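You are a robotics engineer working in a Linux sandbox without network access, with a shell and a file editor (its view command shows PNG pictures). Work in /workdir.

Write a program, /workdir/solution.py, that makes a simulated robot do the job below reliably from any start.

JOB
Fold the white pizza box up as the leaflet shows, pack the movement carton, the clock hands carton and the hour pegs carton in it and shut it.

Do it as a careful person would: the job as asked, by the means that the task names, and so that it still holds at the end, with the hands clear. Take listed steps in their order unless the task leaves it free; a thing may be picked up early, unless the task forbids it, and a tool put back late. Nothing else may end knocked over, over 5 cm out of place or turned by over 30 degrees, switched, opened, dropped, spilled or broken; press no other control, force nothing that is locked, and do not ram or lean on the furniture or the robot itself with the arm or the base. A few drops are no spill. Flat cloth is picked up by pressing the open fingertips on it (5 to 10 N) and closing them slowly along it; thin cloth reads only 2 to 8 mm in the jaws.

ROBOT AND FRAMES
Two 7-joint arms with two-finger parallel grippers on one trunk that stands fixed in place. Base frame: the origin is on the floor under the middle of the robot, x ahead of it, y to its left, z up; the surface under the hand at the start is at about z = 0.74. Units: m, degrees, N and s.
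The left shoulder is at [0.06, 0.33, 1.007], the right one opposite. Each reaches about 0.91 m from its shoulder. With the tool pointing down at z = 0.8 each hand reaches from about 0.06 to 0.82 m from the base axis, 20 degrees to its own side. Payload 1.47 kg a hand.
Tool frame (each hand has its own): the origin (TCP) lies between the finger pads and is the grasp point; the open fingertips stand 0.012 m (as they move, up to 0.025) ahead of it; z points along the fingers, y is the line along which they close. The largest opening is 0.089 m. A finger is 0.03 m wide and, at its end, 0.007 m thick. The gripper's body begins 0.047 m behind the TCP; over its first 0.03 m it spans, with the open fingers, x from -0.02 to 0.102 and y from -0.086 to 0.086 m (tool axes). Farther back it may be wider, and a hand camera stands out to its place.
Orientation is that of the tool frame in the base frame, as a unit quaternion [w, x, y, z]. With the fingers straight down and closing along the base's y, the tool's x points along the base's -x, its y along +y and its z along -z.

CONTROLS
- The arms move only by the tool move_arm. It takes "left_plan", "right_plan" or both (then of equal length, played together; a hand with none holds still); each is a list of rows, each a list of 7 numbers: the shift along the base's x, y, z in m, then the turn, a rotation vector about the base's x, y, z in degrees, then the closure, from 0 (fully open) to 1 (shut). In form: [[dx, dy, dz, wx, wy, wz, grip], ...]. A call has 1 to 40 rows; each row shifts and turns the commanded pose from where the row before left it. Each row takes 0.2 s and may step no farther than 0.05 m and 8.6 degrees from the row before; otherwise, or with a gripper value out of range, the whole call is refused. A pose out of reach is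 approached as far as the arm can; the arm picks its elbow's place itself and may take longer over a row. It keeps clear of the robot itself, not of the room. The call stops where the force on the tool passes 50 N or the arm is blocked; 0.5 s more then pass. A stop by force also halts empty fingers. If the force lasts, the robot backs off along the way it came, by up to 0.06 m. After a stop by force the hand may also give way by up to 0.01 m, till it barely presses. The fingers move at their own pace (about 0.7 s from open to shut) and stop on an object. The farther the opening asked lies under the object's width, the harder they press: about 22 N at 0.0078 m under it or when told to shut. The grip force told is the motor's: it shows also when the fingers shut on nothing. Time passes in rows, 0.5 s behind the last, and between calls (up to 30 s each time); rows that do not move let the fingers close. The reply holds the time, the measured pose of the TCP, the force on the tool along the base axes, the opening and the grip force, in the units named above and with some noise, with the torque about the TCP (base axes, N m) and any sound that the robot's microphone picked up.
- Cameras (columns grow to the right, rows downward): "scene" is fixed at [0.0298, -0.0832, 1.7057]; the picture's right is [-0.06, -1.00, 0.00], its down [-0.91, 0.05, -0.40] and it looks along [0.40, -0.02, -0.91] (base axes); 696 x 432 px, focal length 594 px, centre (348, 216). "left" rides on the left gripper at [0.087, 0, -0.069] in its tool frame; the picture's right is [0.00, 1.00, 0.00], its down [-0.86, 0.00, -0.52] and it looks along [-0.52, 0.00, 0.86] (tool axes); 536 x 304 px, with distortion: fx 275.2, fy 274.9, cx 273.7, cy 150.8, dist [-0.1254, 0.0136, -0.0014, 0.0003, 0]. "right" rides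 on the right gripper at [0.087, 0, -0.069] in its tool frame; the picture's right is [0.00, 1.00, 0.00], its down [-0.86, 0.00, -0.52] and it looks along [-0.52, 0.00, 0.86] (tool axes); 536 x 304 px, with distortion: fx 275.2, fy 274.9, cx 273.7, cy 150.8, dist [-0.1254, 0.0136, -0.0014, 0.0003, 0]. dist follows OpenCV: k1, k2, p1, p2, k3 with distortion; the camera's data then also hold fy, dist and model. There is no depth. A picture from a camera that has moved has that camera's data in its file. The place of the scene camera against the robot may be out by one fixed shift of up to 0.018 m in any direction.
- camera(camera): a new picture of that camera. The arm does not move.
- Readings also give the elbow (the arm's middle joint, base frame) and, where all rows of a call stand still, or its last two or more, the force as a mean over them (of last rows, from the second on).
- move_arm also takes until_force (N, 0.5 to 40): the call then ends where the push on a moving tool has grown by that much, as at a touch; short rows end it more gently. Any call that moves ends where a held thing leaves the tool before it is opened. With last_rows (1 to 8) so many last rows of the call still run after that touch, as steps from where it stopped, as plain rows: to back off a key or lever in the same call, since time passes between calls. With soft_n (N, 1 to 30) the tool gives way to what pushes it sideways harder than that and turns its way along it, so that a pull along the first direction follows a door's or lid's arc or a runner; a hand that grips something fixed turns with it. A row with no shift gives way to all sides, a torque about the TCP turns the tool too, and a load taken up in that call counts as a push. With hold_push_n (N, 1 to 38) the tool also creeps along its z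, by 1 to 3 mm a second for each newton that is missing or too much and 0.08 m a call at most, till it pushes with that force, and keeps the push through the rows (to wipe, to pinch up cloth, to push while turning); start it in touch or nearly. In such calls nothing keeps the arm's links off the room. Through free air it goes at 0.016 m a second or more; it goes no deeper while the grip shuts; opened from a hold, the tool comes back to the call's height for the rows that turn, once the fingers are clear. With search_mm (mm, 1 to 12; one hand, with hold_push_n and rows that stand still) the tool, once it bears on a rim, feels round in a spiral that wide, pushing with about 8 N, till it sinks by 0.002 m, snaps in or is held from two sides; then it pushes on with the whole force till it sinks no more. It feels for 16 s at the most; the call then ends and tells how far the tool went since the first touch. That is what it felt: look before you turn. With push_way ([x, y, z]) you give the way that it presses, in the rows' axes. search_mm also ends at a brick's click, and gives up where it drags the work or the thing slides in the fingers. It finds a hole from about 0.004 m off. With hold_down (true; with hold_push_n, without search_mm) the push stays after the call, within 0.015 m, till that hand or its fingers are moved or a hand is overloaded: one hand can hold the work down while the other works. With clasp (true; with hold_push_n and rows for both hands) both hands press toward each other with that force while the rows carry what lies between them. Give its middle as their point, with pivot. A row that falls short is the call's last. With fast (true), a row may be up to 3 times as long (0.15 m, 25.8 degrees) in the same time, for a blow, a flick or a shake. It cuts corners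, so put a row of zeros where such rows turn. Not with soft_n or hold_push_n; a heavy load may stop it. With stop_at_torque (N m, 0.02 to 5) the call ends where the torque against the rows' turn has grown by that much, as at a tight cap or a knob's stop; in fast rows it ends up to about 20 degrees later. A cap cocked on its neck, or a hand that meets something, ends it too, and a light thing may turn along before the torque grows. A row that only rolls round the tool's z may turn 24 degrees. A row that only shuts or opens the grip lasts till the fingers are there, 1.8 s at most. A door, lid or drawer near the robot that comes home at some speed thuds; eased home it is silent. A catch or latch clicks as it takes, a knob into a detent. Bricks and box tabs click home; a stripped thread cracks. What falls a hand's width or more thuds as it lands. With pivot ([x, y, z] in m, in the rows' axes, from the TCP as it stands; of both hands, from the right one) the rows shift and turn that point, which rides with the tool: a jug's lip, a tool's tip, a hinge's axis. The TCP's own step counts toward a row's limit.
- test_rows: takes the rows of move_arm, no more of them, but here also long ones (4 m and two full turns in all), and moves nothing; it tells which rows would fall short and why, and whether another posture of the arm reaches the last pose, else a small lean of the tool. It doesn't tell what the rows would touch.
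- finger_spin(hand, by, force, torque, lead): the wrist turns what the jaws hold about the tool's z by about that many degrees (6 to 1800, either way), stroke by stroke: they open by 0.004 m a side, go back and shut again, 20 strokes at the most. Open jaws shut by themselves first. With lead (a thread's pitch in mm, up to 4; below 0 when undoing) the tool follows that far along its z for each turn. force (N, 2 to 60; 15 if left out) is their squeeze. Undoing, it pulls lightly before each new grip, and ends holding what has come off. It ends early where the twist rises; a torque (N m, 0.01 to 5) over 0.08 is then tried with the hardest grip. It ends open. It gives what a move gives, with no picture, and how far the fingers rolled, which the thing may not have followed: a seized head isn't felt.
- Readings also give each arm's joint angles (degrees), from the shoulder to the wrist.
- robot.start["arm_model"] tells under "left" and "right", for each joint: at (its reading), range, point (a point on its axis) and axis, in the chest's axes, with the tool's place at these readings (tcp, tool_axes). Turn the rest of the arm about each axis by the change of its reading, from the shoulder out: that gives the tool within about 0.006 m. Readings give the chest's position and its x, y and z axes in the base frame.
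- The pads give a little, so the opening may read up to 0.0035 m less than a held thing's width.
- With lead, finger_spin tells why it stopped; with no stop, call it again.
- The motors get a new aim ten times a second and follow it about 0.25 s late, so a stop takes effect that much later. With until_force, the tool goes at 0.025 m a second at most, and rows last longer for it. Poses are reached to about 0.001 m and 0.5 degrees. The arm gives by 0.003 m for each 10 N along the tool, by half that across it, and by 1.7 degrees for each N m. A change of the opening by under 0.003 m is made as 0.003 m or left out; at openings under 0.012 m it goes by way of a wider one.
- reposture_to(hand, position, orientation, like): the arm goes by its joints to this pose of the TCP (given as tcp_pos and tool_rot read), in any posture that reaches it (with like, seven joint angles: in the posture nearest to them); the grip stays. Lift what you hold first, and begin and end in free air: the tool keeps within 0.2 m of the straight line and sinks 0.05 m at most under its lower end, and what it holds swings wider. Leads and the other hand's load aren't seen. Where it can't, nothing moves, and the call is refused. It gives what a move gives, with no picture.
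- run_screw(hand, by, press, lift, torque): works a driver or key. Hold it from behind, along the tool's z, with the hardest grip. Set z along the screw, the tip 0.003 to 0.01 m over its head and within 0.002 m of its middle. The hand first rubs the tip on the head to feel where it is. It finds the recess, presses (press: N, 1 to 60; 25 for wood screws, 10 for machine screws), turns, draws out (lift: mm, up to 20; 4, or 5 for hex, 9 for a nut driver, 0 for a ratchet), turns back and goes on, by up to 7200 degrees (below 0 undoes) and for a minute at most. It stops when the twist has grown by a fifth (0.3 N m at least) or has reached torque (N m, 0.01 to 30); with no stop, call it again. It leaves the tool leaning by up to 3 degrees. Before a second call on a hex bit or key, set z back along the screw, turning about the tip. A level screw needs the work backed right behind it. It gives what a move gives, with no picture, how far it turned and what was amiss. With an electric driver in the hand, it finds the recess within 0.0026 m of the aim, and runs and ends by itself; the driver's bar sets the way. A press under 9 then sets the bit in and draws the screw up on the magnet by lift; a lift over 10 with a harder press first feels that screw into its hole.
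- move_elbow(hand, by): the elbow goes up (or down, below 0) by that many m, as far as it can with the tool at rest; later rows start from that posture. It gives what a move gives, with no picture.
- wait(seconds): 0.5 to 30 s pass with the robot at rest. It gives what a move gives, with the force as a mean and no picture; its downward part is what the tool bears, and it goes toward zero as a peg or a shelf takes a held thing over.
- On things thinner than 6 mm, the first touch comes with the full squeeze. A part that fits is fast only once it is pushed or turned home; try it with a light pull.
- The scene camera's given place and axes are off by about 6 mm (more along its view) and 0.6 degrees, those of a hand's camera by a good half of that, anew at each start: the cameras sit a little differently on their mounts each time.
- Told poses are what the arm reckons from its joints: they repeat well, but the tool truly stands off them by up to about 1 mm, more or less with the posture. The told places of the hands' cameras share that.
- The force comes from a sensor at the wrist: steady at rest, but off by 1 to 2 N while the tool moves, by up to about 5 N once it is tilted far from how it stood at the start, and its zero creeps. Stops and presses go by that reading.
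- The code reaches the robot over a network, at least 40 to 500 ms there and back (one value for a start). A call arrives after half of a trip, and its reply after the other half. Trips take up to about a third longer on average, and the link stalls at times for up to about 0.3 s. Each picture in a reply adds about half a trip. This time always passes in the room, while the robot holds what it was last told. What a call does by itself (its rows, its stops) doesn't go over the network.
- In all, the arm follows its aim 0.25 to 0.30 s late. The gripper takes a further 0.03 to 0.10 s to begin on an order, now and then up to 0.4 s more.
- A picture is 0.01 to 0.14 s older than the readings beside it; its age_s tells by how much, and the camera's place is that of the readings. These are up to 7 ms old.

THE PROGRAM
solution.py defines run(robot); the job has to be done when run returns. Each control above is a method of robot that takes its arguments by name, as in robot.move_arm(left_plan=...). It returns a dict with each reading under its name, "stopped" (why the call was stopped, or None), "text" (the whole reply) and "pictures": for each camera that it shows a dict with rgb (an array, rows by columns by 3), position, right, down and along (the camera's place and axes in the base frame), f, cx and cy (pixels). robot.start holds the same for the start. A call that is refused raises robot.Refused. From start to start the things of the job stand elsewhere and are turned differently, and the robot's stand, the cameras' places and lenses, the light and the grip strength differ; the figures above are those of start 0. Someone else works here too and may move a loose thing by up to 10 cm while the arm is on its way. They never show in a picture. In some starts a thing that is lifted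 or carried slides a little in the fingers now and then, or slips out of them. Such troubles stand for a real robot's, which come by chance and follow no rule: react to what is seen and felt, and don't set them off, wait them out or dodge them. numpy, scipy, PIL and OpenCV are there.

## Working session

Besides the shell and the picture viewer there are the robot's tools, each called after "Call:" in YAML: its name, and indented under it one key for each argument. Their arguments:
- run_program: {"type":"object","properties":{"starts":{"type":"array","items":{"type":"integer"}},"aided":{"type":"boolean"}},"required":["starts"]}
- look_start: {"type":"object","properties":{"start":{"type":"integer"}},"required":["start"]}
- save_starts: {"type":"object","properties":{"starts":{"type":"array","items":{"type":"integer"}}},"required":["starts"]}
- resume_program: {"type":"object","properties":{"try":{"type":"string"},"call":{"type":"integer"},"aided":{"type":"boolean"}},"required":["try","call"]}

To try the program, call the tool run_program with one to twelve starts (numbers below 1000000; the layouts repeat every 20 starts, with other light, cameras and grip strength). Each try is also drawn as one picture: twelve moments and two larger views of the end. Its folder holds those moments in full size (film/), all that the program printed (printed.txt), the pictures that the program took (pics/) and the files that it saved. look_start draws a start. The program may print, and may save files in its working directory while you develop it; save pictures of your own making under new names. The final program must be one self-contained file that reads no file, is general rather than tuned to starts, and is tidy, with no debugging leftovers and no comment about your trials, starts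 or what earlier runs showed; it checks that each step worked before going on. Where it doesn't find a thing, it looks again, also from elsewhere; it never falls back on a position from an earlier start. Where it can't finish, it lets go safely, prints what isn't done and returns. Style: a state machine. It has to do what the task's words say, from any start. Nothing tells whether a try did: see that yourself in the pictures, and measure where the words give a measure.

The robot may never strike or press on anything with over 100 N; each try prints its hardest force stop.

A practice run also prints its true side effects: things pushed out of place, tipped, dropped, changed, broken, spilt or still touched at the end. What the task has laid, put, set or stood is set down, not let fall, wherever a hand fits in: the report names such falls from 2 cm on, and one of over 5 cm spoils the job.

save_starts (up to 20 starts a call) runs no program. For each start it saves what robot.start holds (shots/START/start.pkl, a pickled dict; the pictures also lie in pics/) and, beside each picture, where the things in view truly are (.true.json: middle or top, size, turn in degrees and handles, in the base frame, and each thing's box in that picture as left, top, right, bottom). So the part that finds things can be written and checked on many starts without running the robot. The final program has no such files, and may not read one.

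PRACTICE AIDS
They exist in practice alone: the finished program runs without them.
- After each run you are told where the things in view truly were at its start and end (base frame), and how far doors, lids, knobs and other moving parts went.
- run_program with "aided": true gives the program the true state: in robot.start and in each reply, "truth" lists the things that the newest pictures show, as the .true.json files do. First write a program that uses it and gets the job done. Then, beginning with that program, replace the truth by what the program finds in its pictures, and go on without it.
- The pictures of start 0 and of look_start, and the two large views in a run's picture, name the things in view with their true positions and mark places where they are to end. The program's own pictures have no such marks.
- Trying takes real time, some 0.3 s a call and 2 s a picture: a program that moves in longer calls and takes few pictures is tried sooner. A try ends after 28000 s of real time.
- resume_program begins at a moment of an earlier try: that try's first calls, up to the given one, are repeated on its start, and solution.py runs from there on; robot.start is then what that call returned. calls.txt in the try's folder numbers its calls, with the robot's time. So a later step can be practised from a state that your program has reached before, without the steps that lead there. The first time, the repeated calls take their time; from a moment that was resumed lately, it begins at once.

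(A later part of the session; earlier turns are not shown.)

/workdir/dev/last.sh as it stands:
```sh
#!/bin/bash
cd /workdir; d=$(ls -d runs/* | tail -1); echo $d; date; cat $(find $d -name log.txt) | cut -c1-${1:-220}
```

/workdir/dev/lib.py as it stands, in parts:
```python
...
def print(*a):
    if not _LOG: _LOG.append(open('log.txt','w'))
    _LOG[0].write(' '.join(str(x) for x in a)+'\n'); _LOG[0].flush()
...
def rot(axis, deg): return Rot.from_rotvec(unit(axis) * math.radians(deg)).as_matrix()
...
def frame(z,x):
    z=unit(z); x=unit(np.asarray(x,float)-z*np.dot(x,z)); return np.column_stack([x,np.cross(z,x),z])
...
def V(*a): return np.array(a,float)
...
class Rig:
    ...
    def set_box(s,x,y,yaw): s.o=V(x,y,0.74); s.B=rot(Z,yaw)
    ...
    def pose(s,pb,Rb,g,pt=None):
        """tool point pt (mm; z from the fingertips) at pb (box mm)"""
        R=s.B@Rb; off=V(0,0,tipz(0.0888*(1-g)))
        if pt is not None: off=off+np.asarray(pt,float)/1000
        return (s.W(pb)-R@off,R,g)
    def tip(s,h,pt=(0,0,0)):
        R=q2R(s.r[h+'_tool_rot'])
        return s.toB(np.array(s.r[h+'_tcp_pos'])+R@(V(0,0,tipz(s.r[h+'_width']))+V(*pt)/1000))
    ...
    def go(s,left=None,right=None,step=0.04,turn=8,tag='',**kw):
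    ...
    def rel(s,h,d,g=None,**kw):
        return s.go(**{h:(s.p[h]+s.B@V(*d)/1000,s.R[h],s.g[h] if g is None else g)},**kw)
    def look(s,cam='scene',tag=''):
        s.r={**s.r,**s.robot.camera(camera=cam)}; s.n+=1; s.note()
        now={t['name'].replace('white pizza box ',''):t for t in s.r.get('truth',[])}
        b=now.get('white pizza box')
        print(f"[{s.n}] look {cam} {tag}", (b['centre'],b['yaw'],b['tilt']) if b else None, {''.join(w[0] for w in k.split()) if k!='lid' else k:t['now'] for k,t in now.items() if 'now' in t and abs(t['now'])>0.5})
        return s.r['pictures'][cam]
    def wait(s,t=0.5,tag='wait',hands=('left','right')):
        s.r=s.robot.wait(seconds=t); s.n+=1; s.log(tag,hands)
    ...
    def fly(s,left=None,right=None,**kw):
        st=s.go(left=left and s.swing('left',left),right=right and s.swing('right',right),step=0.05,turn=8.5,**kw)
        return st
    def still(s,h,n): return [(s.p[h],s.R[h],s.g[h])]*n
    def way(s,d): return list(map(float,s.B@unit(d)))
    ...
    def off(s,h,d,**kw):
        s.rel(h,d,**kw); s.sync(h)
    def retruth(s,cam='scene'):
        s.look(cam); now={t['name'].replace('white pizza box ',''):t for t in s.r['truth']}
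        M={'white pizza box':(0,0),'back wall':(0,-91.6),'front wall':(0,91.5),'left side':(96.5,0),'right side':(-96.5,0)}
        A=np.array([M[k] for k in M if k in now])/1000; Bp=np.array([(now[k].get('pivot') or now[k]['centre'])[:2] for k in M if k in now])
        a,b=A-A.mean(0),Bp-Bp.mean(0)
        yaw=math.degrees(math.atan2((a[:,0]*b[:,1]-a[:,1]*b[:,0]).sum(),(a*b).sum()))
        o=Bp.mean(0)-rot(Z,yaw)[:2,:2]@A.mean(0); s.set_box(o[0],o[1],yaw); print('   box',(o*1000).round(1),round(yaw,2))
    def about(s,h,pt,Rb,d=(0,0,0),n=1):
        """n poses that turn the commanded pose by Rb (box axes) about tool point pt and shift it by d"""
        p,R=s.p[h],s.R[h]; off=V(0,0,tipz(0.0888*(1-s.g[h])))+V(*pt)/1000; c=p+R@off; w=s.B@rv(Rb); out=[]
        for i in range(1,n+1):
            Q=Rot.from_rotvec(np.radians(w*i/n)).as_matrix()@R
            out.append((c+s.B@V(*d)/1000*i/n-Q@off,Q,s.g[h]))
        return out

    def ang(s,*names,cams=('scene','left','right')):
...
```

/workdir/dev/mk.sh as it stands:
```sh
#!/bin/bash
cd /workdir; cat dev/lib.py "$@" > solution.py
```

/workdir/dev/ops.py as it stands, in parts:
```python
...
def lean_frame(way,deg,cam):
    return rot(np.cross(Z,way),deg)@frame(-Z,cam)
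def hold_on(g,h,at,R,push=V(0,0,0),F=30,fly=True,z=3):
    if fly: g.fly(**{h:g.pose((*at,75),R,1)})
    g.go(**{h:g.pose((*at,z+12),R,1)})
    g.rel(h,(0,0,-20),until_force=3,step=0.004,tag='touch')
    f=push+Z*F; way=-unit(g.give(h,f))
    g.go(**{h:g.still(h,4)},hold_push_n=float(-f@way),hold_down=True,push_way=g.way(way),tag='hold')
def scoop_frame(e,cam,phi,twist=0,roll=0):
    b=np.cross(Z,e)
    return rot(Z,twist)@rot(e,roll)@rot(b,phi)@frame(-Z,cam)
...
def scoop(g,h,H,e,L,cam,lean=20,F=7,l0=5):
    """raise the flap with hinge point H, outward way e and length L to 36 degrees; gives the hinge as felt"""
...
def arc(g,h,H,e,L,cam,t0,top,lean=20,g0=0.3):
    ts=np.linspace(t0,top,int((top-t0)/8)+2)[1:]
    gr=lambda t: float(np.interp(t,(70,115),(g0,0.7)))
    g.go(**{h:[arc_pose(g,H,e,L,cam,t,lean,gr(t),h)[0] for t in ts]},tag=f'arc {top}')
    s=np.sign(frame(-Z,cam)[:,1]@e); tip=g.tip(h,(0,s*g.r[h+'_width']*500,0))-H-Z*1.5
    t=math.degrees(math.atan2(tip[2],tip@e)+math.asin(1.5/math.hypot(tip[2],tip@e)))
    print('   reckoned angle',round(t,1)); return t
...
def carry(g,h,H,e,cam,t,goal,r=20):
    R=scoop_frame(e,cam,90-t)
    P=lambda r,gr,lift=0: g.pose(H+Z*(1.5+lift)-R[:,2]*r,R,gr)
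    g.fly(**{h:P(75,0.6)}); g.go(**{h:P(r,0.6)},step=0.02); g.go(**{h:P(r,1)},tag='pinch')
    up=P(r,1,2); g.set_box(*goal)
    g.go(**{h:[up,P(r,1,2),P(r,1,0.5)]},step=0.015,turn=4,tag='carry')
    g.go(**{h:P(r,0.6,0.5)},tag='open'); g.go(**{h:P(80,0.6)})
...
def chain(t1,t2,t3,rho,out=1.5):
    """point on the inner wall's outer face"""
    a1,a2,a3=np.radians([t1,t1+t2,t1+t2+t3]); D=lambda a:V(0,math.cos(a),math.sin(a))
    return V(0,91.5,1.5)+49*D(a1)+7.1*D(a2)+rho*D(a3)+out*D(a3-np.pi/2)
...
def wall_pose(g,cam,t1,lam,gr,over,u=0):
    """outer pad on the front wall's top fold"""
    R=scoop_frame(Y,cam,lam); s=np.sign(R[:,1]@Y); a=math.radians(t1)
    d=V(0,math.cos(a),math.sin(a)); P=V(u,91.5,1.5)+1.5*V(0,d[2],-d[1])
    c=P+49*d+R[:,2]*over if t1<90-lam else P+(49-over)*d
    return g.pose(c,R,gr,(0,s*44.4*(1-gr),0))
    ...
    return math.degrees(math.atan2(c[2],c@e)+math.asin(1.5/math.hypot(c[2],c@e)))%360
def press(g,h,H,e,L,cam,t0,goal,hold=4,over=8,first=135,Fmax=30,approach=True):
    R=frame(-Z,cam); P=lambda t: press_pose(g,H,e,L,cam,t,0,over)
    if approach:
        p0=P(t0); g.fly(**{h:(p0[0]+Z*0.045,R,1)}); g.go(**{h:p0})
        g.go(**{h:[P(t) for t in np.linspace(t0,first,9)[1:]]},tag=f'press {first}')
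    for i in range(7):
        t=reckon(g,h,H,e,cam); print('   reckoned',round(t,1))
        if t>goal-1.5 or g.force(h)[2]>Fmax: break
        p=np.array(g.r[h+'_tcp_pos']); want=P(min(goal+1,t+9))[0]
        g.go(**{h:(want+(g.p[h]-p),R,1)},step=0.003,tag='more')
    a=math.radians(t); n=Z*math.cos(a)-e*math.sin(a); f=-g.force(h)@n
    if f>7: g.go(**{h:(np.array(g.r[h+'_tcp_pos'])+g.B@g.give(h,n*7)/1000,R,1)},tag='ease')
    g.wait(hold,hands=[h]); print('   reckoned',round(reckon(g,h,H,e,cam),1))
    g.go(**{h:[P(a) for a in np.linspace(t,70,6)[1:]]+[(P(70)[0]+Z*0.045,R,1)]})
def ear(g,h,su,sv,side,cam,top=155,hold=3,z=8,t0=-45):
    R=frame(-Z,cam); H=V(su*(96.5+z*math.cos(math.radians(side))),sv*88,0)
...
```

```bash
cd /workdir; dev/last.sh 170
```

```text
runs/044_start0
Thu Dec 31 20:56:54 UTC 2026
[1] 279.1 lean 0 | l tip[ 0.5 83.5 20.1] err[ 0.5 -1.4  1.8] rot0.2 F[ 0.1 -1.9  3. ] w20.4
   angles {'wt': 94.6, 'iw': 65.4, 'fw': 88.8, 'lfe': 89.5, 'rfe': 89.5, 'rbe': 89.3, 'lbe': 88.6, 'rs': 89.7, 'ls': 89.7}
[3] 280.4 lean 5 | l tip[ 0.7 83.6 20.7] err[ 0.7 -2.7  1.4] rot0.9 F[ 2.2 -4.8  1.9] w19.6
   angles {'wt': 92.0, 'iw': 69.1, 'fw': 88.8, 'lfe': 89.5, 'rfe': 89.5, 'rbe': 89.3, 'lbe': 88.6, 'rs': 89.7, 'ls': 89.7}
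[5] 281.7 lean 10 | l tip[ 0.6 84.5 21.4] err[ 0.6 -2.5  1.6] rot0.2 F[ 1.7 -4.2  0.4] w17.6
   angles {'wt': 85.6, 'fw': 88.6, 'iw': 78.7, 'lfe': 89.5, 'rfe': 89.5, 'rbe': 89.3, 'lbe': 88.6, 'rs': 89.7, 'ls': 89.7}
[7] 283.2 lean 15 | l tip[ 0.8 84.7 21.9] err[ 0.7 -3.   2.1] rot0.2 F[ 1. -6.  1.] w17.1
   angles {'wt': 83.9, 'fw': 88.6, 'iw': 81.2, 'rfe': 89.5, 'lfe': 89.5, 'rbe': 89.3, 'lbe': 88.6, 'rs': 89.7, 'ls': 89.7}
[9] 284.8 lean 8 | l tip[ 0.6 85.1 22.5] err[ 0.6 -2.6  3.7] rot0.5 F[-0.3 -2.6  5.2] w16.8
   angles {'wt': 83.8, 'iw': 81.4, 'fw': 88.6, 'lfe': 89.5, 'rfe': 89.5, 'rbe': 89.3, 'lbe': 88.6, 'rs': 89.7, 'ls': 89.7}
[11] 286.3 lean 0 | l tip[ 0.6 85.2 22.1] err[ 0.6 -2.7  4.8] rot0.3 F[ 0.8 -2.1  7.5] w17.1
   angles {'wt': 83.7, 'iw': 81.6, 'fw': 88.7, 'lfe': 89.5, 'rfe': 89.5, 'rbe': 89.3, 'lbe': 88.6, 'rs': 89.7, 'ls': 89.7}
[13] 287.6 lean -5 | l tip[ 0.7 85.1 21.7] err[ 0.7 -2.7  5.4] rot0.5 F[-1.8  2.  11. ] w18.8
   angles {'wt': 78.5, 'iw': 86.8, 'fw': 90.6, 'lfe': 91.6, 'rfe': 91.6, 'rbe': 89.3, 'lbe': 88.6, 'rs': 88.7, 'ls': 88.8}
[15] 288.6 open | l tip[ 0.2 89.1 18.8] err[ 0.2  0.6 -0.3] rot1.3 F[ 0.7 -3.1 -0.4] w36.4
   angles {'wt': 82.4, 'fw': 88.2, 'iw': 75.7, 'rfe': 89.4, 'lfe': 89.5, 'rbe': 89.3, 'lbe': 88.6, 'rs': 88.6, 'ls': 88.7}
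[17] 290.5  | l tip[ 0.3 89.9 98.7] err[ 0.3 -0.9  0.5] rot0.2 F[ 0.1 -0.2 -0.1] w35.6
   angles {'iw': 47.8, 'lbe': 88.6, 'rbe': 89.3, 'wt': 56.6, 'fw': 52.2, 'ls': 87.8, 'rs': 87.2, 'rfe': 88.8, 'lfe': 88.9}
[19] look left  ([0.417, -0.151, 0.741], -174.0, 0) {'iw': 47.8, 'lbe': 88.6, 'rbe': 89.3, 'wt': 56.6, 'fw': 52.2, 'ls': 87.8, 'rs': 87.2, 'rfe': 88.8, 'lfe': 88.9}
```

```bash
cd /workdir; cat >> dev/ops.py <<'EOF'
def jaw_pose(g,cam,al,lam,rho=36,t1=90,k2=82,shut=False,up=0):
    R=scoop_frame(Y,cam,lam); s=np.sign(R[:,1]@Y); k=al-t1; k2=min(k*0.65,k2)
    i=chain(t1,k2,k-k2,rho)+Z*up; n=s*R[:,1]
    w=(93.3-i[1])/n[1] if lam>=0 else (V(0,93.3,50)-i)@n
    p,Rw,_=g.pose(i,R,1-w/88.8,(0,-s*w/2,0))
    return p,Rw,1 if shut else 1-w/88.8
EOF
cat > dev/e1.py <<'EOF'
def main(robot):
    g=Rig(robot); g.retruth(); h='left'; cam=X
    N=('front wall','wall top','inner wall')
    p=wall_pose(g,cam,40,15,0.25,8)
    g.go(left=(p[0]+Z*0.07,p[1],p[2])); g.go(left=p)
    g.go(left=[wall_pose(g,cam,t,15,0.25,np.interp(t,(50,89),(8,5))) for t in np.linspace(46,89,8)],tag='wall')
    g.go(left=[wall_pose(g,cam,89,15,gr,5) for gr in (0.33,0.41,0.48,0.48)],tag='narrow')
    lam=lambda a: np.interp(a,(180,215,245),(15,5,-12))
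    for a0,a1 in ((180,220),(220,245)):
        g.go(left=[jaw_pose(g,cam,a,lam(a)) for a in np.linspace(a0,a1,9)[1:]],tag=f'roll {a1}'); g.ang(*N)
    for a in (255,270):
        g.go(left=[jaw_pose(g,cam,a,-12,k2=72,shut=a==270)]*3,tag=f'pinch {a}'); g.ang(*N)
    g.wait(1.5); g.ang(*N)
    p=jaw_pose(g,cam,270,-12,k2=72,shut=True,up=-6)
    g.go(left=[p]*2,tag='down'); g.ang(*N)
    g.go(left=[(p[0]+Z*0.003,p[1],0.6)]*2,tag='open'); g.ang(*N); g.off(h,(0,-5,80)); g.ang(*N); g.look('left')
EOF
dev/mk.sh dev/ops.py dev/e1.py
```

```text
(no output)
```

Call:
resume_program:
  try: "042_start0"
  call: 176
  aided: true

```text
start 0: the program ran to its end; ended at 281 s after 22 calls; force stops 0; side effects: set box is still touched; picture: runs/045_start0/film.png
truly, at the start (base frame, m): white pizza box middle [0.423, -0.136, 0.741], turned -174.0 degrees; movement carton middle [0.559, 0.179, 0.763], turned 100.0 degrees; white pizza box inside top [0.423, -0.138, 0.743], turned -174.0 degrees; clock hands carton middle [0.475, 0.163, 0.76], turned 100.0 degrees; hour pegs carton middle [0.401, 0.15, 0.761], turned 100.0 degrees; box folding leaflet middle [0.672, -0.198, 0.873], turned -84.0 degrees; white pizza box left side middle [0.543, -0.123, 0.741], turned to 0.0 degrees (shut 90.0, open 0.0); white pizza box left back ear middle [0.556, -0.238, 0.741], turned to 0.0 degrees (shut 90.0, open 0.0); white pizza box back wall middle [0.436, -0.252, 0.741], turned to -0.0 degrees (shut 90.0, open 0.0); white pizza box left front ear middle [0.53, -0.006, 0.741], turned to -0.0 degrees (shut 90.0, open 0.0); order goods board middle [0.48, 0.164, 0.746], turned 100.0 degrees; white pizza box front wall middle [0.41, -0.021, 0.741], turned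 to -0.0 degrees (shut 90.0, open 0.0); white pizza box left lid wing middle [0.559, -0.353, 0.741], turned to 0.0 degrees (shut 90.0, open 0.0); white pizza box wall top middle [0.407, 0.007, 0.741], turned to -0.0 degrees (shut 90.0, open 0.0); white pizza box lid middle [0.449, -0.362, 0.741], turned to 0.0 degrees (shut 90.0, open 0.0); white pizza box right side middle [0.303, -0.15, 0.741], turned to 0.0 degrees (shut 90.0, open 0.0)
truly, at the end (base frame, m): white pizza box middle [0.417, -0.151, 0.741], turned -174.0 degrees; white pizza box inside top [0.417, -0.153, 0.743], turned -174.0 degrees; clock hands carton middle [0.475, 0.163, 0.76], turned 100.0 degrees; hour pegs carton middle [0.401, 0.15, 0.761], turned 100.0 degrees; white pizza box back wall middle [0.429, -0.267, 0.742], turned to 0.3 degrees (shut 90.0, open 0.0); white pizza box wall top middle [0.409, -0.063, 0.792], turned to 70.3 degrees (shut 90.0, open 0.0); white pizza box right back ear middle [0.357, -0.246, 0.767], turned to 89.3 degrees (shut 90.0, open 0.0); white pizza box left back ear middle [0.495, -0.233, 0.767], turned to 88.6 degrees (shut 90.0, open 0.0); white pizza box inner wall middle [0.409, -0.068, 0.769], turned to 104.5 degrees (shut 90.0, open 0.0); white pizza box front wall middle [0.408, -0.06, 0.766], turned to 89.4 degrees (shut 90.0, open 0.0); white pizza box right side middle [0.321, -0.161, 0.766], turned to 88.6 degrees (shut 90.0, open 0.0); white pizza box left side middle [0.514, -0.142, 0.766], turned to 88.7 degrees (shut 90.0, open 0.0); white pizza box left front ear middle [0.476, -0.057, 0.767], turned to 89.6 degrees (shut 90.0, open 0.0); white pizza box lid middle [0.439, -0.377, 0.742], turned to -0.4 degrees (shut 90.0, open 0.0); white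 pizza box right lid wing middle [0.329, -0.391, 0.742], turned to 0.1 degrees (shut 90.0, open 0.0); box folding leaflet middle [0.672, -0.198, 0.873], turned -84.0 degrees
truly, parts that move: white pizza box left side turns from 90 (shut) to 0 (open) degrees: 0 at the start, 0 to 90.1 on the way, 88.7 at the end; white pizza box left back ear turns from 90 (shut) to 0 (open) degrees: 0 at the start, 0 to 88.6 on the way, 88.6 at the end; white pizza box back wall turns from 90 (shut) to 0 (open) degrees: -0 at the start, -0 to 0.4 on the way, 0.3 at the end; white pizza box left front ear turns from 90 (shut) to 0 (open) degrees: -0 at the start, -0 to 92.1 on the way, 89.6 at the end; white pizza box front wall turns from 90 (shut) to 0 (open) degrees: -0 at the start, -0 to 90.5 on the way, 89.4 at the end; white pizza box left lid wing turns from 90 (shut) to 0 (open) degrees: 0 at the start, 0 to 0 on the way, 0 at the end; white pizza box wall top turns from 90 (shut) to 0 (open) degrees: -0 at the start, -0 to 96.3 on the way, 70.3 at the end; white pizza box lid turns from 90 (shut) to 0 (open) degrees: 0 at the start, -0.4 to 0 on the way, -0.4 at the end
```

```bash
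cd /workdir; dev/last.sh 170 | sed "s/'[lr]be': [0-9.]*,\? \?//g"
```

```text
runs/045_start0
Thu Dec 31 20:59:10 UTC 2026
[1] look scene  ([0.417, -0.151, 0.741], -174.0, 0) {'iw': 33.1, 'wt': 56.6, 'ls': 87.8, 'rs': 87.2, 'fw': 51.2, 'lfe': 88.8, 'rfe': 88.7}
   box [ 417.  -151.2] 5.65
[2] 262.0  | l tip[ -0.3  95.2 102.4] err[-0.4 -0.6 -0.5] rot0.4 F[-0.2 -0.2 -0.3] w67.2
[3] 263.9  | l tip[ 0.7 96.7 34.1] err[0.8 0.8 1.3] rot0.4 F[ 0.4  0.1 -0.4] w67.2
[4] 266.2 wall | l tip[ 0.2 61.6 53.7] err[ 0.3 -0.1 -0.6] rot0.3 F[-0.3  2.2 -2. ] w67.5
[5] 267.6 narrow | l tip[-0.4 72.6 50.3] err[-0.5  1.1 -1.3] rot0.2 F[1.1 0.7 0.3] w47.3
[6] 269.8 roll 220 | l tip[ 0.9 75.3 29.8] err[0.7 0.7 1. ] rot0.4 F[0.9 0.4 2.1] w37.5
   angles {'wt': 81.7, 'iw': 46.6, 'fw': 88.0, 'rfe': 90.5, 'lfe': 90.5, 'rs': 88.2, 'ls': 88.2}
[8] 272.2 roll 245 | l tip[ 0.6 81.7 24.9] err[ 0.6 -1.4  2.1] rot0.2 F[ 0.1 -0.5  3.1] w31.9
   angles {'wt': 91.9, 'iw': 55.9, 'fw': 90.2, 'rfe': 92.1, 'lfe': 92.1, 'rs': 89.5, 'ls': 89.5}
[10] 274.0 pinch 255 (left) | l tip[ 0.  85.1 21.5] err[-0.3  2.5 -1.2] rot0.5 F[ 0.1 -1.8  1.4] w27.2 STOP stopped in row 3 (left hand): the held thing left the tool; th
[10] 274.0 pinch 255 | l tip[ 0.  85.1 21.5] err[-0.  -1.2  0.5] rot0.4 F[ 0.1 -1.8  1.4] w27.2
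   angles {'wt': 96.3, 'iw': 61.8, 'fw': 89.6, 'rfe': 90.6, 'lfe': 90.5, 'rs': 90.1, 'ls': 90.1}
[12] 275.4 pinch 270 | l tip[-0.3 86.3 22.1] err[-0.4 -4.5  3.7] rot1.5 F[-1.4 -3.9  3.4] w22.1
   angles {'wt': 78.2, 'iw': 87.2, 'fw': 90.5, 'rfe': 90.5, 'lfe': 90.5, 'rs': 88.9, 'ls': 88.8}
[14] 277.5 wait | l tip[ 0.  88.9 22.6] err[-0.6 -0.9  3.2] rot0.8 F[-1.6 -0.   5.4] w17.6 | r tip[  0.6 -54.8   3.2] err[ 6.7 -0.5 14.4] rot0.1 F[-0.2  2.2 31.4] w0.0
   angles {'wt': 68.9, 'iw': 105.1, 'fw': 90.5, 'rfe': 91.1, 'lfe': 91.1, 'rs': 88.8, 'ls': 88.8}
[16] 278.7 down | l tip[ 0.  89.6 22.6] err[-0.  -2.6 10. ] rot0.4 F[-2.6  2.2 18.2] w17.1
   angles {'wt': 68.6, 'iw': 106.6, 'fw': 90.5, 'rfe': 91.0, 'lfe': 91.0, 'rs': 88.8, 'ls': 88.8}
[18] 279.8 open | l tip[-0.2 91.9 16. ] err[ 0.  -0.4 -0.4] rot1.1 F[ 0.2 -0.4  0.3] w36.1
   angles {'iw': 104.5, 'wt': 70.3, 'fw': 89.4, 'rfe': 89.6, 'lfe': 89.6, 'rs': 88.6, 'ls': 88.7}
[20] 281.1  | l tip[-0.5 87.2 96.4] err[-0.4  0.3  0.4] rot0.1 F[-0.1 -0.4  0.1] w36.1
   angles {'wt': 70.3, 'iw': 104.5, 'fw': 89.4, 'rfe': 89.6, 'rs': 88.6, 'ls': 88.7, 'lfe': 89.6}
[22] look left  ([0.417, -0.151, 0.741], -174.0, 0) {'wt': 70.3, 'iw': 104.5, 'fw': 89.4, 'rfe': 89.6, 'rs': 88.6, 'ls': 88.7, 'lfe': 89.6}
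```

```bash
cd /workdir; cat > dev/e1.py <<'EOF'
def main(robot):
    g=Rig(robot); g.set_box(0.417,-0.1512,5.65); h='left'; cam=X
    N=('front wall','wall top','inner wall')
    P=lambda lam,v,z,gr: g.pose((0,v,z),scoop_frame(Y,cam,lam),gr)
    g.go(left=P(-4,87.5,70,0.65)); g.go(left=P(-4,87.5,9,0.65),step=0.02)
    g.go(left=[P(-4,88.5,9,1)]*2,tag='pinch'); g.ang(*N); print(g.r['text'][:1500])
    g.wait(2,hands=[h]); g.ang(*N)
    g.go(left=[P(-4,88.5,9,0.65)]*2,tag='open'); g.ang(*N); g.off(h,(0,-5,100)); g.ang(*N); g.look('left')
EOF
dev/mk.sh dev/ops.py dev/e1.py; sed -i "s/cut -c1/sed \"s\/'[lr]be': [0-9.]*,\\\\? \\\\?\/\/g\" | cut -c1/" dev/last.sh; cat dev/last.sh;  tail -1 runs/045_start0/calls.txt
```

```text
#!/bin/bash
cd /workdir; d=$(ls -d runs/* | tail -1); echo $d; date; cat $(find $d -name log.txt) | sed "s/'[lr]be': [0-9.]*,\? \?//g" | cut -c1-${1:-220}
198 281.3 s camera
```

Call:
resume_program:
  try: "045_start0"
  call: 198
  aided: true

```text
start 0: the program ran to its end; ended at 291 s after 11 calls; force stops 0; side effects: set box is still touched; picture: runs/046_start0/film.png
truly, at the start (base frame, m): white pizza box middle [0.423, -0.136, 0.741], turned -174.0 degrees; movement carton middle [0.559, 0.179, 0.763], turned 100.0 degrees; white pizza box inside top [0.423, -0.138, 0.743], turned -174.0 degrees; clock hands carton middle [0.475, 0.163, 0.76], turned 100.0 degrees; hour pegs carton middle [0.401, 0.15, 0.761], turned 100.0 degrees; box folding leaflet middle [0.672, -0.198, 0.873], turned -84.0 degrees; white pizza box left side middle [0.543, -0.123, 0.741], turned to 0.0 degrees (shut 90.0, open 0.0); white pizza box left back ear middle [0.556, -0.238, 0.741], turned to 0.0 degrees (shut 90.0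, open 0.0); white pizza box back wall middle [0.436, -0.252, 0.741], turned to -0.0 degrees (shut 90.0, open 0.0); white pizza box left front ear middle [0.53, -0.006, 0.741], turned to -0.0 degrees (shut 90.0, open 0.0); order goods board middle [0.48, 0.164, 0.746], turned 100.0 degrees; white pizza box front wall middle [0.41, -0.021, 0.741], turned to -0.0 degrees (shut 90.0, open 0.0); white pizza box left lid wing middle [0.559, -0.353, 0.741], turned to 0.0 degrees (shut 90.0, open 0.0); white pizza box wall top middle [0.407, 0.007, 0.741], turned to -0.0 degrees (shut 90.0, open 0.0); white pizza box lid middle [0.449, -0.362, 0.741], turned to 0.0 degrees (shut 90.0, open 0.0); white pizza box right side middle [0.303, -0.15, 0.741], turned to 0.0 degrees (shut 90.0, open 0.0)
truly, at the end (base frame, m): white pizza box middle [0.417, -0.151, 0.741], turned -174.0 degrees; movement carton middle [0.559, 0.179, 0.763], turned 100.0 degrees; white pizza box inside top [0.417, -0.153, 0.743], turned -174.0 degrees; clock hands carton middle [0.475, 0.163, 0.76], turned 100.0 degrees; hour pegs carton middle [0.401, 0.15, 0.761], turned 100.0 degrees; white pizza box back wall middle [0.429, -0.267, 0.742], turned to 0.3 degrees (shut 90.0, open 0.0); white pizza box right back ear middle [0.357, -0.246, 0.767], turned to 89.3 degrees (shut 90.0, open 0.0); white pizza box left back ear middle [0.495, -0.233, 0.767], turned to 88.6 degrees (shut 90.0, open 0.0); white pizza box wall top middle [0.409, -0.063, 0.791], turned to 75.1 degrees (shut 90.0, open 0.0); white pizza box inner wall middle [0.409, -0.067, 0.768], turned to 103.8 degrees (shut 90.0, open 0.0); white pizza box front wall middle [0.408, -0.06, 0.766], turned to 89.6 degrees (shut 90.0, open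 0.0); white pizza box right side middle [0.321, -0.161, 0.766], turned to 88.5 degrees (shut 90.0, open 0.0); white pizza box left side middle [0.514, -0.142, 0.766], turned to 88.5 degrees (shut 90.0, open 0.0); white pizza box left front ear middle [0.476, -0.057, 0.767], turned to 89.6 degrees (shut 90.0, open 0.0); white pizza box lid middle [0.439, -0.377, 0.742], turned to -0.4 degrees (shut 90.0, open 0.0); white pizza box right lid wing middle [0.329, -0.392, 0.742], turned to 0.1 degrees (shut 90.0, open 0.0)
truly, parts that move: white pizza box left side turns from 90 (shut) to 0 (open) degrees: 0 at the start, 0 to 90.1 on the way, 88.5 at the end; white pizza box left back ear turns from 90 (shut) to 0 (open) degrees: 0 at the start, 0 to 88.6 on the way, 88.6 at the end; white pizza box back wall turns from 90 (shut) to 0 (open) degrees: -0 at the start, -0 to 0.4 on the way, 0.3 at the end; white pizza box left front ear turns from 90 (shut) to 0 (open) degrees: -0 at the start, -0 to 92.1 on the way, 89.6 at the end; white pizza box front wall turns from 90 (shut) to 0 (open) degrees: -0 at the start, -0 to 90.5 on the way, 89.6 at the end; white pizza box left lid wing turns from 90 (shut) to 0 (open) degrees: 0 at the start, 0 to 0 on the way, 0 at the end; white pizza box wall top turns from 90 (shut) to 0 (open) degrees: -0 at the start, -0 to 96.3 on the way, 75.1 at the end; white pizza box lid turns from 90 (shut) to 0 (open) degrees: 0 at the start, -0.4 to 0 on the way, -0.4 at the end
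```

```bash
cd /workdir; dev/last.sh 270
```

```text
runs/046_start0
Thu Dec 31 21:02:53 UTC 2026
[1] 282.4  | l tip[-0.2 87.3 69.5] err[-0.3 -0.2 -0.5] rot0.3 F[-0.2 -0.3 -0.4] w31.1
[2] 283.8  | l tip[ 0.7 87.5  9.7] err[ 0.6 -0.   0.7] rot0.3 F[-0.  -0.5 -0.1] w31.1
[3] 285.4 pinch | l tip[-0.2 88.8  8.5] err[-0.1  0.6  0.1] rot0.8 F[-1.1  2.3  0.4] w10.9
   angles {'iw': 110.4, 'fw': 90.5, 'wt': 69.6, 'rfe': 90.0, 'lfe': 90.0, 'rs': 88.6, 'ls': 88.7}
taken
[5] 288.1 wait | l tip[-0.2 88.8  8.5] err[-0.4  1.1 -0.4] rot0.1 F[-1.   2.   0.3] w10.9
   angles {'iw': 110.4, 'fw': 90.5, 'wt': 69.6, 'rfe': 90.0, 'lfe': 90.0, 'rs': 88.6, 'ls': 88.7}
[7] 289.4 open | l tip[-0.4 89.5  8.1] err[-0.4  0.7 -0.9] rot0.8 F[ 0.1 -0.2  0. ] w30.8
   angles {'iw': 104.6, 'fw': 89.7, 'wt': 74.2, 'rfe': 89.6, 'lfe': 89.6, 'rs': 88.5, 'ls': 88.5}
[9] 290.9  | l tip[ -0.5  84.3 107.5] err[-0.1 -0.2 -0.6] rot0.0 F[ 0.1 -0.5 -0.1] w30.8
   angles {'wt': 75.1, 'iw': 103.8, 'fw': 89.6, 'rs': 88.5, 'ls': 88.5, 'rfe': 89.6, 'lfe': 89.6}
[11] look left  ([0.417, -0.151, 0.741], -174.0, 0) {'wt': 75.1, 'iw': 103.8, 'fw': 89.6, 'rs': 88.5, 'ls': 88.5, 'rfe': 89.6, 'lfe': 89.6}
```

```bash
cd /workdir; cat > dev/e1.py <<'EOF'
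def main(robot):
    g=Rig(robot); g.set_box(0.417,-0.1512,5.65); h='left'; cam=X
    N=('front wall','wall top','inner wall')
    P=lambda lam,v,z,gr: g.pose((0,v,z),scoop_frame(Y,cam,lam),gr)
    g.go(left=P(0,84,80,1)); g.go(left=P(0,84,62,1),step=0.02)
    g.rel(h,(0,0,-15),until_force=3,step=0.003,tag='touch')
    for F in (8,15,25,35):
        g.go(left=g.still(h,6),hold_push_n=F,tag=f'press {F}'); print([k for k in g.r if not k.startswith(('left_','right_'))]); g.ang(*N)
    g.off(h,(0,0,80)); g.ang(*N); g.look('left')
EOF
dev/mk.sh dev/ops.py dev/e1.py;  tail -1 runs/046_start0/calls.txt
```

```text
209 291.1 s camera
```

Call:
resume_program:
  try: "046_start0"
  call: 209
  aided: true

```text
start 0: the program ran to its end; ended at 304 s after 14 calls; force stops 0; side effects: set box is still touched; picture: runs/047_start0/film.png
truly, at the start (base frame, m): white pizza box middle [0.423, -0.136, 0.741], turned -174.0 degrees; movement carton middle [0.559, 0.179, 0.763], turned 100.0 degrees; white pizza box inside top [0.423, -0.138, 0.743], turned -174.0 degrees; clock hands carton middle [0.475, 0.163, 0.76], turned 100.0 degrees; hour pegs carton middle [0.401, 0.15, 0.761], turned 100.0 degrees; box folding leaflet middle [0.672, -0.198, 0.873], turned -84.0 degrees; white pizza box left side middle [0.543, -0.123, 0.741], turned to 0.0 degrees (shut 90.0, open 0.0); white pizza box left back ear middle [0.556, -0.238, 0.741], turned to 0.0 degrees (shut 90.0, open 0.0); white pizza box back wall middle [0.436, -0.252, 0.741], turned to -0.0 degrees (shut 90.0, open 0.0); white pizza box left front ear middle [0.53, -0.006, 0.741], turned to -0.0 degrees (shut 90.0, open 0.0); order goods board middle [0.48, 0.164, 0.746], turned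 100.0 degrees; white pizza box front wall middle [0.41, -0.021, 0.741], turned to -0.0 degrees (shut 90.0, open 0.0); white pizza box left lid wing middle [0.559, -0.353, 0.741], turned to 0.0 degrees (shut 90.0, open 0.0); white pizza box wall top middle [0.407, 0.007, 0.741], turned to -0.0 degrees (shut 90.0, open 0.0); white pizza box lid middle [0.449, -0.362, 0.741], turned to 0.0 degrees (shut 90.0, open 0.0); white pizza box right side middle [0.303, -0.15, 0.741], turned to 0.0 degrees (shut 90.0, open 0.0)
truly, at the end (base frame, m): white pizza box middle [0.417, -0.151, 0.741], turned -174.0 degrees; movement carton middle [0.559, 0.179, 0.763], turned 100.0 degrees; white pizza box inside top [0.417, -0.153, 0.743], turned -174.0 degrees; clock hands carton middle [0.475, 0.163, 0.76], turned 100.0 degrees; hour pegs carton middle [0.401, 0.15, 0.761], turned 100.0 degrees; white pizza box back wall middle [0.429, -0.267, 0.742], turned to 0.3 degrees (shut 90.0, open 0.0); white pizza box right back ear middle [0.357, -0.246, 0.766], turned to 89.3 degrees (shut 90.0, open 0.0); white pizza box left back ear middle [0.495, -0.233, 0.766], turned to 88.6 degrees (shut 90.0, open 0.0); white pizza box wall top middle [0.409, -0.063, 0.79], turned to 93.8 degrees (shut 90.0, open 0.0); white pizza box inner wall middle [0.409, -0.067, 0.766], turned to 85.4 degrees (shut 90.0, open 0.0); white pizza box front wall middle [0.408, -0.06, 0.766], turned to 89.4 degrees (shut 90.0, open 0.0); white pizza box right side middle [0.321, -0.161, 0.766], turned to 89.8 degrees (shut 90.0, open 0.0); white pizza box left side middle [0.513, -0.142, 0.766], turned to 89.8 degrees (shut 90.0, open 0.0); white pizza box left front ear middle [0.476, -0.057, 0.766],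 turned to 89.6 degrees (shut 90.0, open 0.0); white pizza box lid middle [0.439, -0.378, 0.742], turned to -0.4 degrees (shut 90.0, open 0.0); white pizza box right lid wing middle [0.329, -0.392, 0.742], turned to 0.1 degrees (shut 90.0, open 0.0)
truly, parts that move: white pizza box left side turns from 90 (shut) to 0 (open) degrees: 0 at the start, 0 to 89.8 on the way, 89.8 at the end; white pizza box left back ear turns from 90 (shut) to 0 (open) degrees: 0 at the start, 0 to 88.6 on the way, 88.6 at the end; white pizza box back wall turns from 90 (shut) to 0 (open) degrees: -0 at the start, -0 to 0.3 on the way, 0.3 at the end; white pizza box left front ear turns from 90 (shut) to 0 (open) degrees: -0 at the start, -0 to 90.9 on the way, 89.6 at the end; white pizza box front wall turns from 90 (shut) to 0 (open) degrees: -0 at the start, -0 to 90.7 on the way, 89.4 at the end; white pizza box left lid wing turns from 90 (shut) to 0 (open) degrees: 0 at the start, 0 to 0 on the way, 0 at the end; white pizza box wall top turns from 90 (shut) to 0 (open) degrees: -0 at the start, -0 to 93.8 on the way, 93.8 at the end; white pizza box lid turns from 90 (shut) to 0 (open) degrees: 0 at the start, -0.4 to 0 on the way, -0.4 at the end
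```

```bash
cd /workdir; dev/last.sh 270
```

```text
runs/047_start0
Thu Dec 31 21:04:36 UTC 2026
[1] 292.6  | l tip[ 0.4 84.  80.2] err[ 0.4 -0.   0.2] rot0.2 F[-0.  -0.2  0.1] w0.0
[2] 293.4  | l tip[-0.1 83.7 62.1] err[ 0.  -0.3  0.1] rot0.4 F[-0.1 -0.2  0.2] w0.0
[3] 295.1 touch | l tip[-0.7 83.8 53.1] err[-0.6  0.1  6. ] rot0.0 F[-0.1 -0.4 -0.1] w0.0 STOP touch
      !! heard=click, click
[4] 296.9 press 8 | l tip[ 0.5 82.4 52.6] err[ 1.1 -1.3 -0.5] rot0.3 F[-1.   1.3  6.9] w0.0
['stopped', 'text', 'time', "left joints allow a turn about the tool's z of", 'chest position', 'chest axes', 'truth', 'pictures']
   angles {'wt': 80.7, 'iw': 98.3, 'fw': 90.5, 'lfe': 90.8, 'rs': 88.8, 'ls': 88.8}
[6] 298.9 press 15 | l tip[ 0.5 82.3 52.2] err[ 0.4 -1.1  3.3] rot0.1 F[-2.9  5.  14.9] w0.0
['stopped', 'text', 'time', "left joints allow a turn about the tool's z of", 'chest position', 'chest axes', 'truth', 'pictures']
   angles {'wt': 81.5, 'iw': 97.5, 'fw': 90.6, 'lfe': 90.9, 'rs': 88.8, 'ls': 88.8}
[8] 300.8 press 25 | l tip[ 0.7 82.2 51. ] err[ 0.7 -0.8  6.2] rot0.2 F[-5.5  8.7 26.1] w0.0
['stopped', 'text', 'time', "left joints allow a turn about the tool's z of", 'chest position', 'chest axes', 'truth', 'pictures']
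   angles {'wt': 89.8, 'iw': 89.3, 'fw': 90.6, 'lfe': 90.7, 'rs': 89.3, 'ls': 89.3}
[10] 302.8 press 35 | l tip[ 0.7 82.  50.5] err[ 0.7 -1.6 12.5] rot0.1 F[-6.1 11.8 33.9] w0.0
['stopped', 'text', 'time', "left joints allow a turn about the tool's z of", 'chest position', 'chest axes', 'truth', 'pictures']
   angles {'wt': 93.8, 'iw': 85.4, 'fw': 90.7, 'lfe': 90.6, 'rs': 89.7, 'ls': 89.7}
[12] 303.9  | l tip[  0.   84.3 112.1] err[ 1.1  0.8 -1.4] rot0.4 F[ 0.5 -0.2 -0.2] w0.0
   angles {'wt': 93.8, 'iw': 85.4, 'fw': 89.4, 'rs': 89.8, 'ls': 89.8, 'lfe': 89.6}
[14] look left  ([0.417, -0.151, 0.741], -174.0, 0) {'wt': 93.8, 'iw': 85.4, 'fw': 89.4, 'rs': 89.8, 'ls': 89.8, 'lfe': 89.6}
```

```bash
cd /workdir; python3 - <<'EOF'
s=open('dev/ops.py').read()
s=s.replace("    g.go(**{h:[P(a) for a in np.linspace(t,70,6)[1:]]+[(P(70)[0]+Z*0.045,R,1)]})\n","    if name: g.ang(name)\n    g.off(h,(0,0,60),step=0.012)\n").replace("Fmax=30,approach=True)","Fmax=30,approach=True,name=None)")
s+='''
def raise_flap(g,h,name,H,e,L,cam,goal=165,top=100,Fmax=15):
    H=scoop(g,h,H,e,L,cam,lean=12,l0=8)
    arc(g,h,H,e,L,cam,36,top,12); g.wait(1,hands=[h])
    g.off(h,e*15+Z*45); t,=g.ang(name)
    press(g,h,H,e,L,cam,15,goal,Fmax=Fmax,name=name); return g.ang(name)[0]
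'''
open('dev/ops.py','w').write(s)
EOF
cat > dev/e1.py <<'EOF'
def main(robot):
    g=Rig(robot); g.set_box(0.417,-0.1512,5.65)
    g.off('right',(0,0,80)); g.fly(right=g.pose((0,-250,150),frame(-Z,X),1))
    carry(g,'left',V(0,88,0),Y,X,90,(0.43,-0.07,0),r=25); g.retruth()
    g.fly(right=g.pose((-100,-260,120),frame(-Z,-Y),0.3))
    hold_on(g,'left',(40,-180),lean_frame(V(0.4,1,0),25,X),3*X)
    raise_flap(g,'right','right lid wing',V(-92,-255,0),-X,39,-Y)
EOF
dev/mk.sh dev/ops.py dev/e1.py;  tail -1 runs/047_start0/calls.txt
```

```text
223 304.1 s camera
```

Call:
resume_program:
  try: "047_start0"
  call: 223
  aided: true

```text
start 0: the program ran to its end; ended at 338 s after 21 calls; force stops 0; side effects: set box lid is still touched; picture: runs/048_start0/film.png
truly, at the start (base frame, m): white pizza box middle [0.423, -0.136, 0.741], turned -174.0 degrees; movement carton middle [0.559, 0.179, 0.763], turned 100.0 degrees; white pizza box inside top [0.423, -0.138, 0.743], turned -174.0 degrees; clock hands carton middle [0.475, 0.163, 0.76], turned 100.0 degrees; hour pegs carton middle [0.401, 0.15, 0.761], turned 100.0 degrees; box folding leaflet middle [0.672, -0.198, 0.873], turned -84.0 degrees; white pizza box left side middle [0.543, -0.123, 0.741], turned to 0.0 degrees (shut 90.0, open 0.0); white pizza box left back ear middle [0.556, -0.238, 0.741], turned to 0.0 degrees (shut 90.0, open 0.0); white pizza box back wall middle [0.436, -0.252, 0.741], turned to -0.0 degrees (shut 90.0, open 0.0); white pizza box left front ear middle [0.53, -0.006, 0.741], turned to -0.0 degrees (shut 90.0, open 0.0); order goods board middle [0.48, 0.164, 0.746], turned 100.0 degrees; white pizza box front wall middle [0.41, -0.021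, 0.741], turned to -0.0 degrees (shut 90.0, open 0.0); white pizza box left lid wing middle [0.559, -0.353, 0.741], turned to 0.0 degrees (shut 90.0, open 0.0); white pizza box wall top middle [0.407, 0.007, 0.741], turned to -0.0 degrees (shut 90.0, open 0.0); white pizza box lid middle [0.449, -0.362, 0.741], turned to 0.0 degrees (shut 90.0, open 0.0); white pizza box right side middle [0.303, -0.15, 0.741], turned to 0.0 degrees (shut 90.0, open 0.0)
truly, at the end (base frame, m): white pizza box middle [0.428, -0.07, 0.742], turned -180.0 degrees; white pizza box inside top [0.428, -0.072, 0.743], turned -180.0 degrees; clock hands carton middle [0.475, 0.163, 0.76], turned 100.0 degrees; hour pegs carton middle [0.401, 0.15, 0.761], turned 100.0 degrees; white pizza box right lid wing middle [0.319, -0.302, 0.742], turned to 0.1 degrees (shut 90.0, open 0.0); white pizza box back wall middle [0.429, -0.187, 0.741], turned to -0.0 degrees (shut 90.0, open 0.0); white pizza box lid middle [0.43, -0.298, 0.741], turned to 0.1 degrees (shut 90.0, open 0.0); white pizza box left back ear middle [0.498, -0.159, 0.766], turned to 88.6 degrees (shut 90.0, open 0.0); white pizza box left lid wing middle [0.541, -0.3, 0.742], turned to 0.2 degrees (shut 90.0, open 0.0); white pizza box lid flap middle [0.431, -0.404, 0.741], turned to 0.0 degrees (shut 90.0, open 0.0); white pizza box right back ear middle [0.36, -0.159, 0.766], turned to 89.3 degrees (shut 90.0, open 0.0); white pizza box left side middle [0.525, -0.07, 0.766], turned to 89.7 degrees (shut 90.0, open 0.0); box folding leaflet middle [0.672, -0.198, 0.873], turned -84.0 degrees; white pizza box right side middle [0.332, -0.071, 0.766], turned to 89.7 degrees (shut 90.0, open 0.0); white pizza box inner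 wall middle [0.428, 0.014, 0.766], turned to 86.8 degrees (shut 90.0, open 0.0); white pizza box wall top middle [0.428, 0.018, 0.79], turned to 92.3 degrees (shut 90.0, open 0.0)
truly, parts that move: white pizza box left side turns from 90 (shut) to 0 (open) degrees: 0 at the start, 0 to 89.8 on the way, 89.7 at the end; white pizza box left back ear turns from 90 (shut) to 0 (open) degrees: 0 at the start, 0 to 88.6 on the way, 88.6 at the end; white pizza box back wall turns from 90 (shut) to 0 (open) degrees: -0 at the start, -0 to 0.3 on the way, -0 at the end; white pizza box left front ear turns from 90 (shut) to 0 (open) degrees: -0 at the start, -0 to 90.9 on the way, 89.6 at the end; white pizza box front wall turns from 90 (shut) to 0 (open) degrees: -0 at the start, -0 to 90.7 on the way, 89.4 at the end; white pizza box left lid wing turns from 90 (shut) to 0 (open) degrees: 0 at the start, 0 to 0.2 on the way, 0.2 at the end; white pizza box wall top turns from 90 (shut) to 0 (open) degrees: -0 at the start, -0 to 93.9 on the way, 92.3 at the end; white pizza box lid turns from 90 (shut) to 0 (open) degrees: 0 at the start, -0.4 to 0.1 on the way, 0.1 at the end
```

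```bash
cd /workdir; sed -i "s/'\[lr\]be'/'\\\\([lr][bf]e\\\\|[lr]s\\\\|iw\\\\|wt\\\\|fw\\\\)'/" dev/last.sh; dev/last.sh 170
```

```text
runs/048_start0
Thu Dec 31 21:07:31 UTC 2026
[1] 305.2  | r tip[ -7.5 -54.9  67.9] err[-1.  -0.4 -0.5] rot0.9 F[ 0.4  0.1 -0.6] w0.0
[2] 307.6  | r tip[   0.6 -249.7  150. ] err[0.6 0.2 0. ] rot0.2 F[ 0.2 -0.1 -0.2] w0.0
[3] 309.0  | l tip[ 0.6 88.3 76.9] err[0.6 0.3 0.3] rot0.1 F[-0.  -0.2 -0.2] w36.1
[4] 310.3  | l tip[-0.3 88.  26.6] err[-0.2 -0.   0. ] rot0.1 F[-0.1 -0.4 -0.4] w36.1
[5] 312.5 pinch | l tip[-0.1 87.9 26.3] err[-0.  -0.1  0.3] rot0.2 F[-0.  -0.5  0. ] w9.5
[6] 314.7 carry | l tip[-0.7 88.2 26.2] err[-0.8  0.3 -0.3] rot0.3 F[ 0.1 -0.6  0.3] w9.5
[7] 316.1 open | l tip[-0.1 88.5 26.4] err[-0.1  0.4 -0.6] rot0.3 F[ 0.1 -0.2 -0.1] w35.6
[8] 317.2  | l tip[ 0.2 87.9 81.8] err[ 0.2 -0.1  0.3] rot0.3 F[0.  0.  0.2] w35.6
[9] look scene  ([0.428, -0.07, 0.742], -180.0, 0) {}
   box [428.4 -69.6] 0.27
[10] 321.2  | r tip[-100.3 -260.4  120.1] err[-0.3 -0.4  0. ] rot0.1 F[ 0.3  0.1 -0.2] w62.4
[11] 323.1  | l tip[  40.3 -180.7   74.9] err[ 0.3 -0.8 -0.1] rot0.4 F[-0.1  0.1 -0.2] w0.0
[12] 324.1  | l tip[  38.9 -180.6   16. ] err[-1.1 -0.4  0.9] rot0.3 F[ 0.4 -0.1  0. ] w0.0
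[13] 325.5 touch | l tip[  39.8 -180.6    7. ] err[ 0.9 -0.1 11. ] rot0.1 F[ 0.2 -0.4  0.2] w0.0 STOP touch
[14] 326.9 hold | l tip[  39.  -179.9    5. ] err[-1.4  1.3 -2.1] rot2.1 F[ 0.7  1.7 22.2] w0.0
[15] 328.2  | r tip[-109.6 -236.    29.3] err[-1.  -0.1 -0.1] rot0.1 F[-0.2 -0.1 -0.1] w62.4
[16] 329.0  | r tip[-106.2 -235.4    8.4] err[0.4 0.5 0. ] rot0.1 F[-0.5  0.3 -0.4] w62.4
[17] 330.4 touch table | r tip[-105.6 -235.     5.4] err[ 0.6  0.4 12. ] rot0.1 F[-0.5 -0.1  0. ] w62.4 STOP touch
   sink 0
[18] 331.8 press | r tip[-102.2 -236.     4.9] err[ 3.6 -1.  -0.7] rot0.6 F[-5.7 -0.4  2.3] w63.6
[19] 333.6 roll | r tip[ -99.3 -235.     7.4] err[-0.1 -0.3  0.1] rot0.4 F[-3.3  0.   0.2] w62.7
[20] 335.1 twist | r tip[-100.  -241.2    6.9] err[-5.6 -0.3 -1.7] rot1.0 F[-10.5   0.2   4.3] w65.2
[21] 337.7 up | r tip[ -81.5 -239.1   23. ] err[11.8 30.8 -0.7] rot1.5 F[-0.5  0.3 -0.3] w62.4
   felt offset [11.2 15.9 -0. ]
STOPPED flap lost
```

```bash
cd /workdir; cat > dev/e1.py <<'EOF'
def main(robot):
    g=Rig(robot); g.set_box(0.4284,-0.0696,0.27); h='right'; cam=-Y; e=-X; F=7; g.g[h]=0.3
    N='right lid wing'
    gr=0.3; w=88.8*(1-gr)/2; b=np.cross(Z,e)
    s=np.sign(frame(-Z,cam)[:,1]@e); k=np.sign(cam@b)
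    A=(15*k,s*w,0); B=(-15*k,s*w,0)
    def rep(): print('   A',g.tip(h,(15*k,s*g.r[h+'_width']*500,0)),'B',g.tip(h,(-15*k,s*g.r[h+'_width']*500,0))); g.ang(N,cams=['right'])
    kw=dict(hold_push_n=F,push_way=g.way(-e))
    rep(); print([t for t in g.r['truth'] if 'wing' in t['name'] or t['name'].endswith('lid')])
    g.go(**{h:g.still(h,7)},tag='press',**kw); rep()
    for i in range(4):
        g.go(**{h:g.about(h,B,rot(e,3),(0,0,0.1),3)},tag='roll',**kw); rep()
EOF
dev/mk.sh dev/ops.py dev/e1.py
```

```text
(no output)
```

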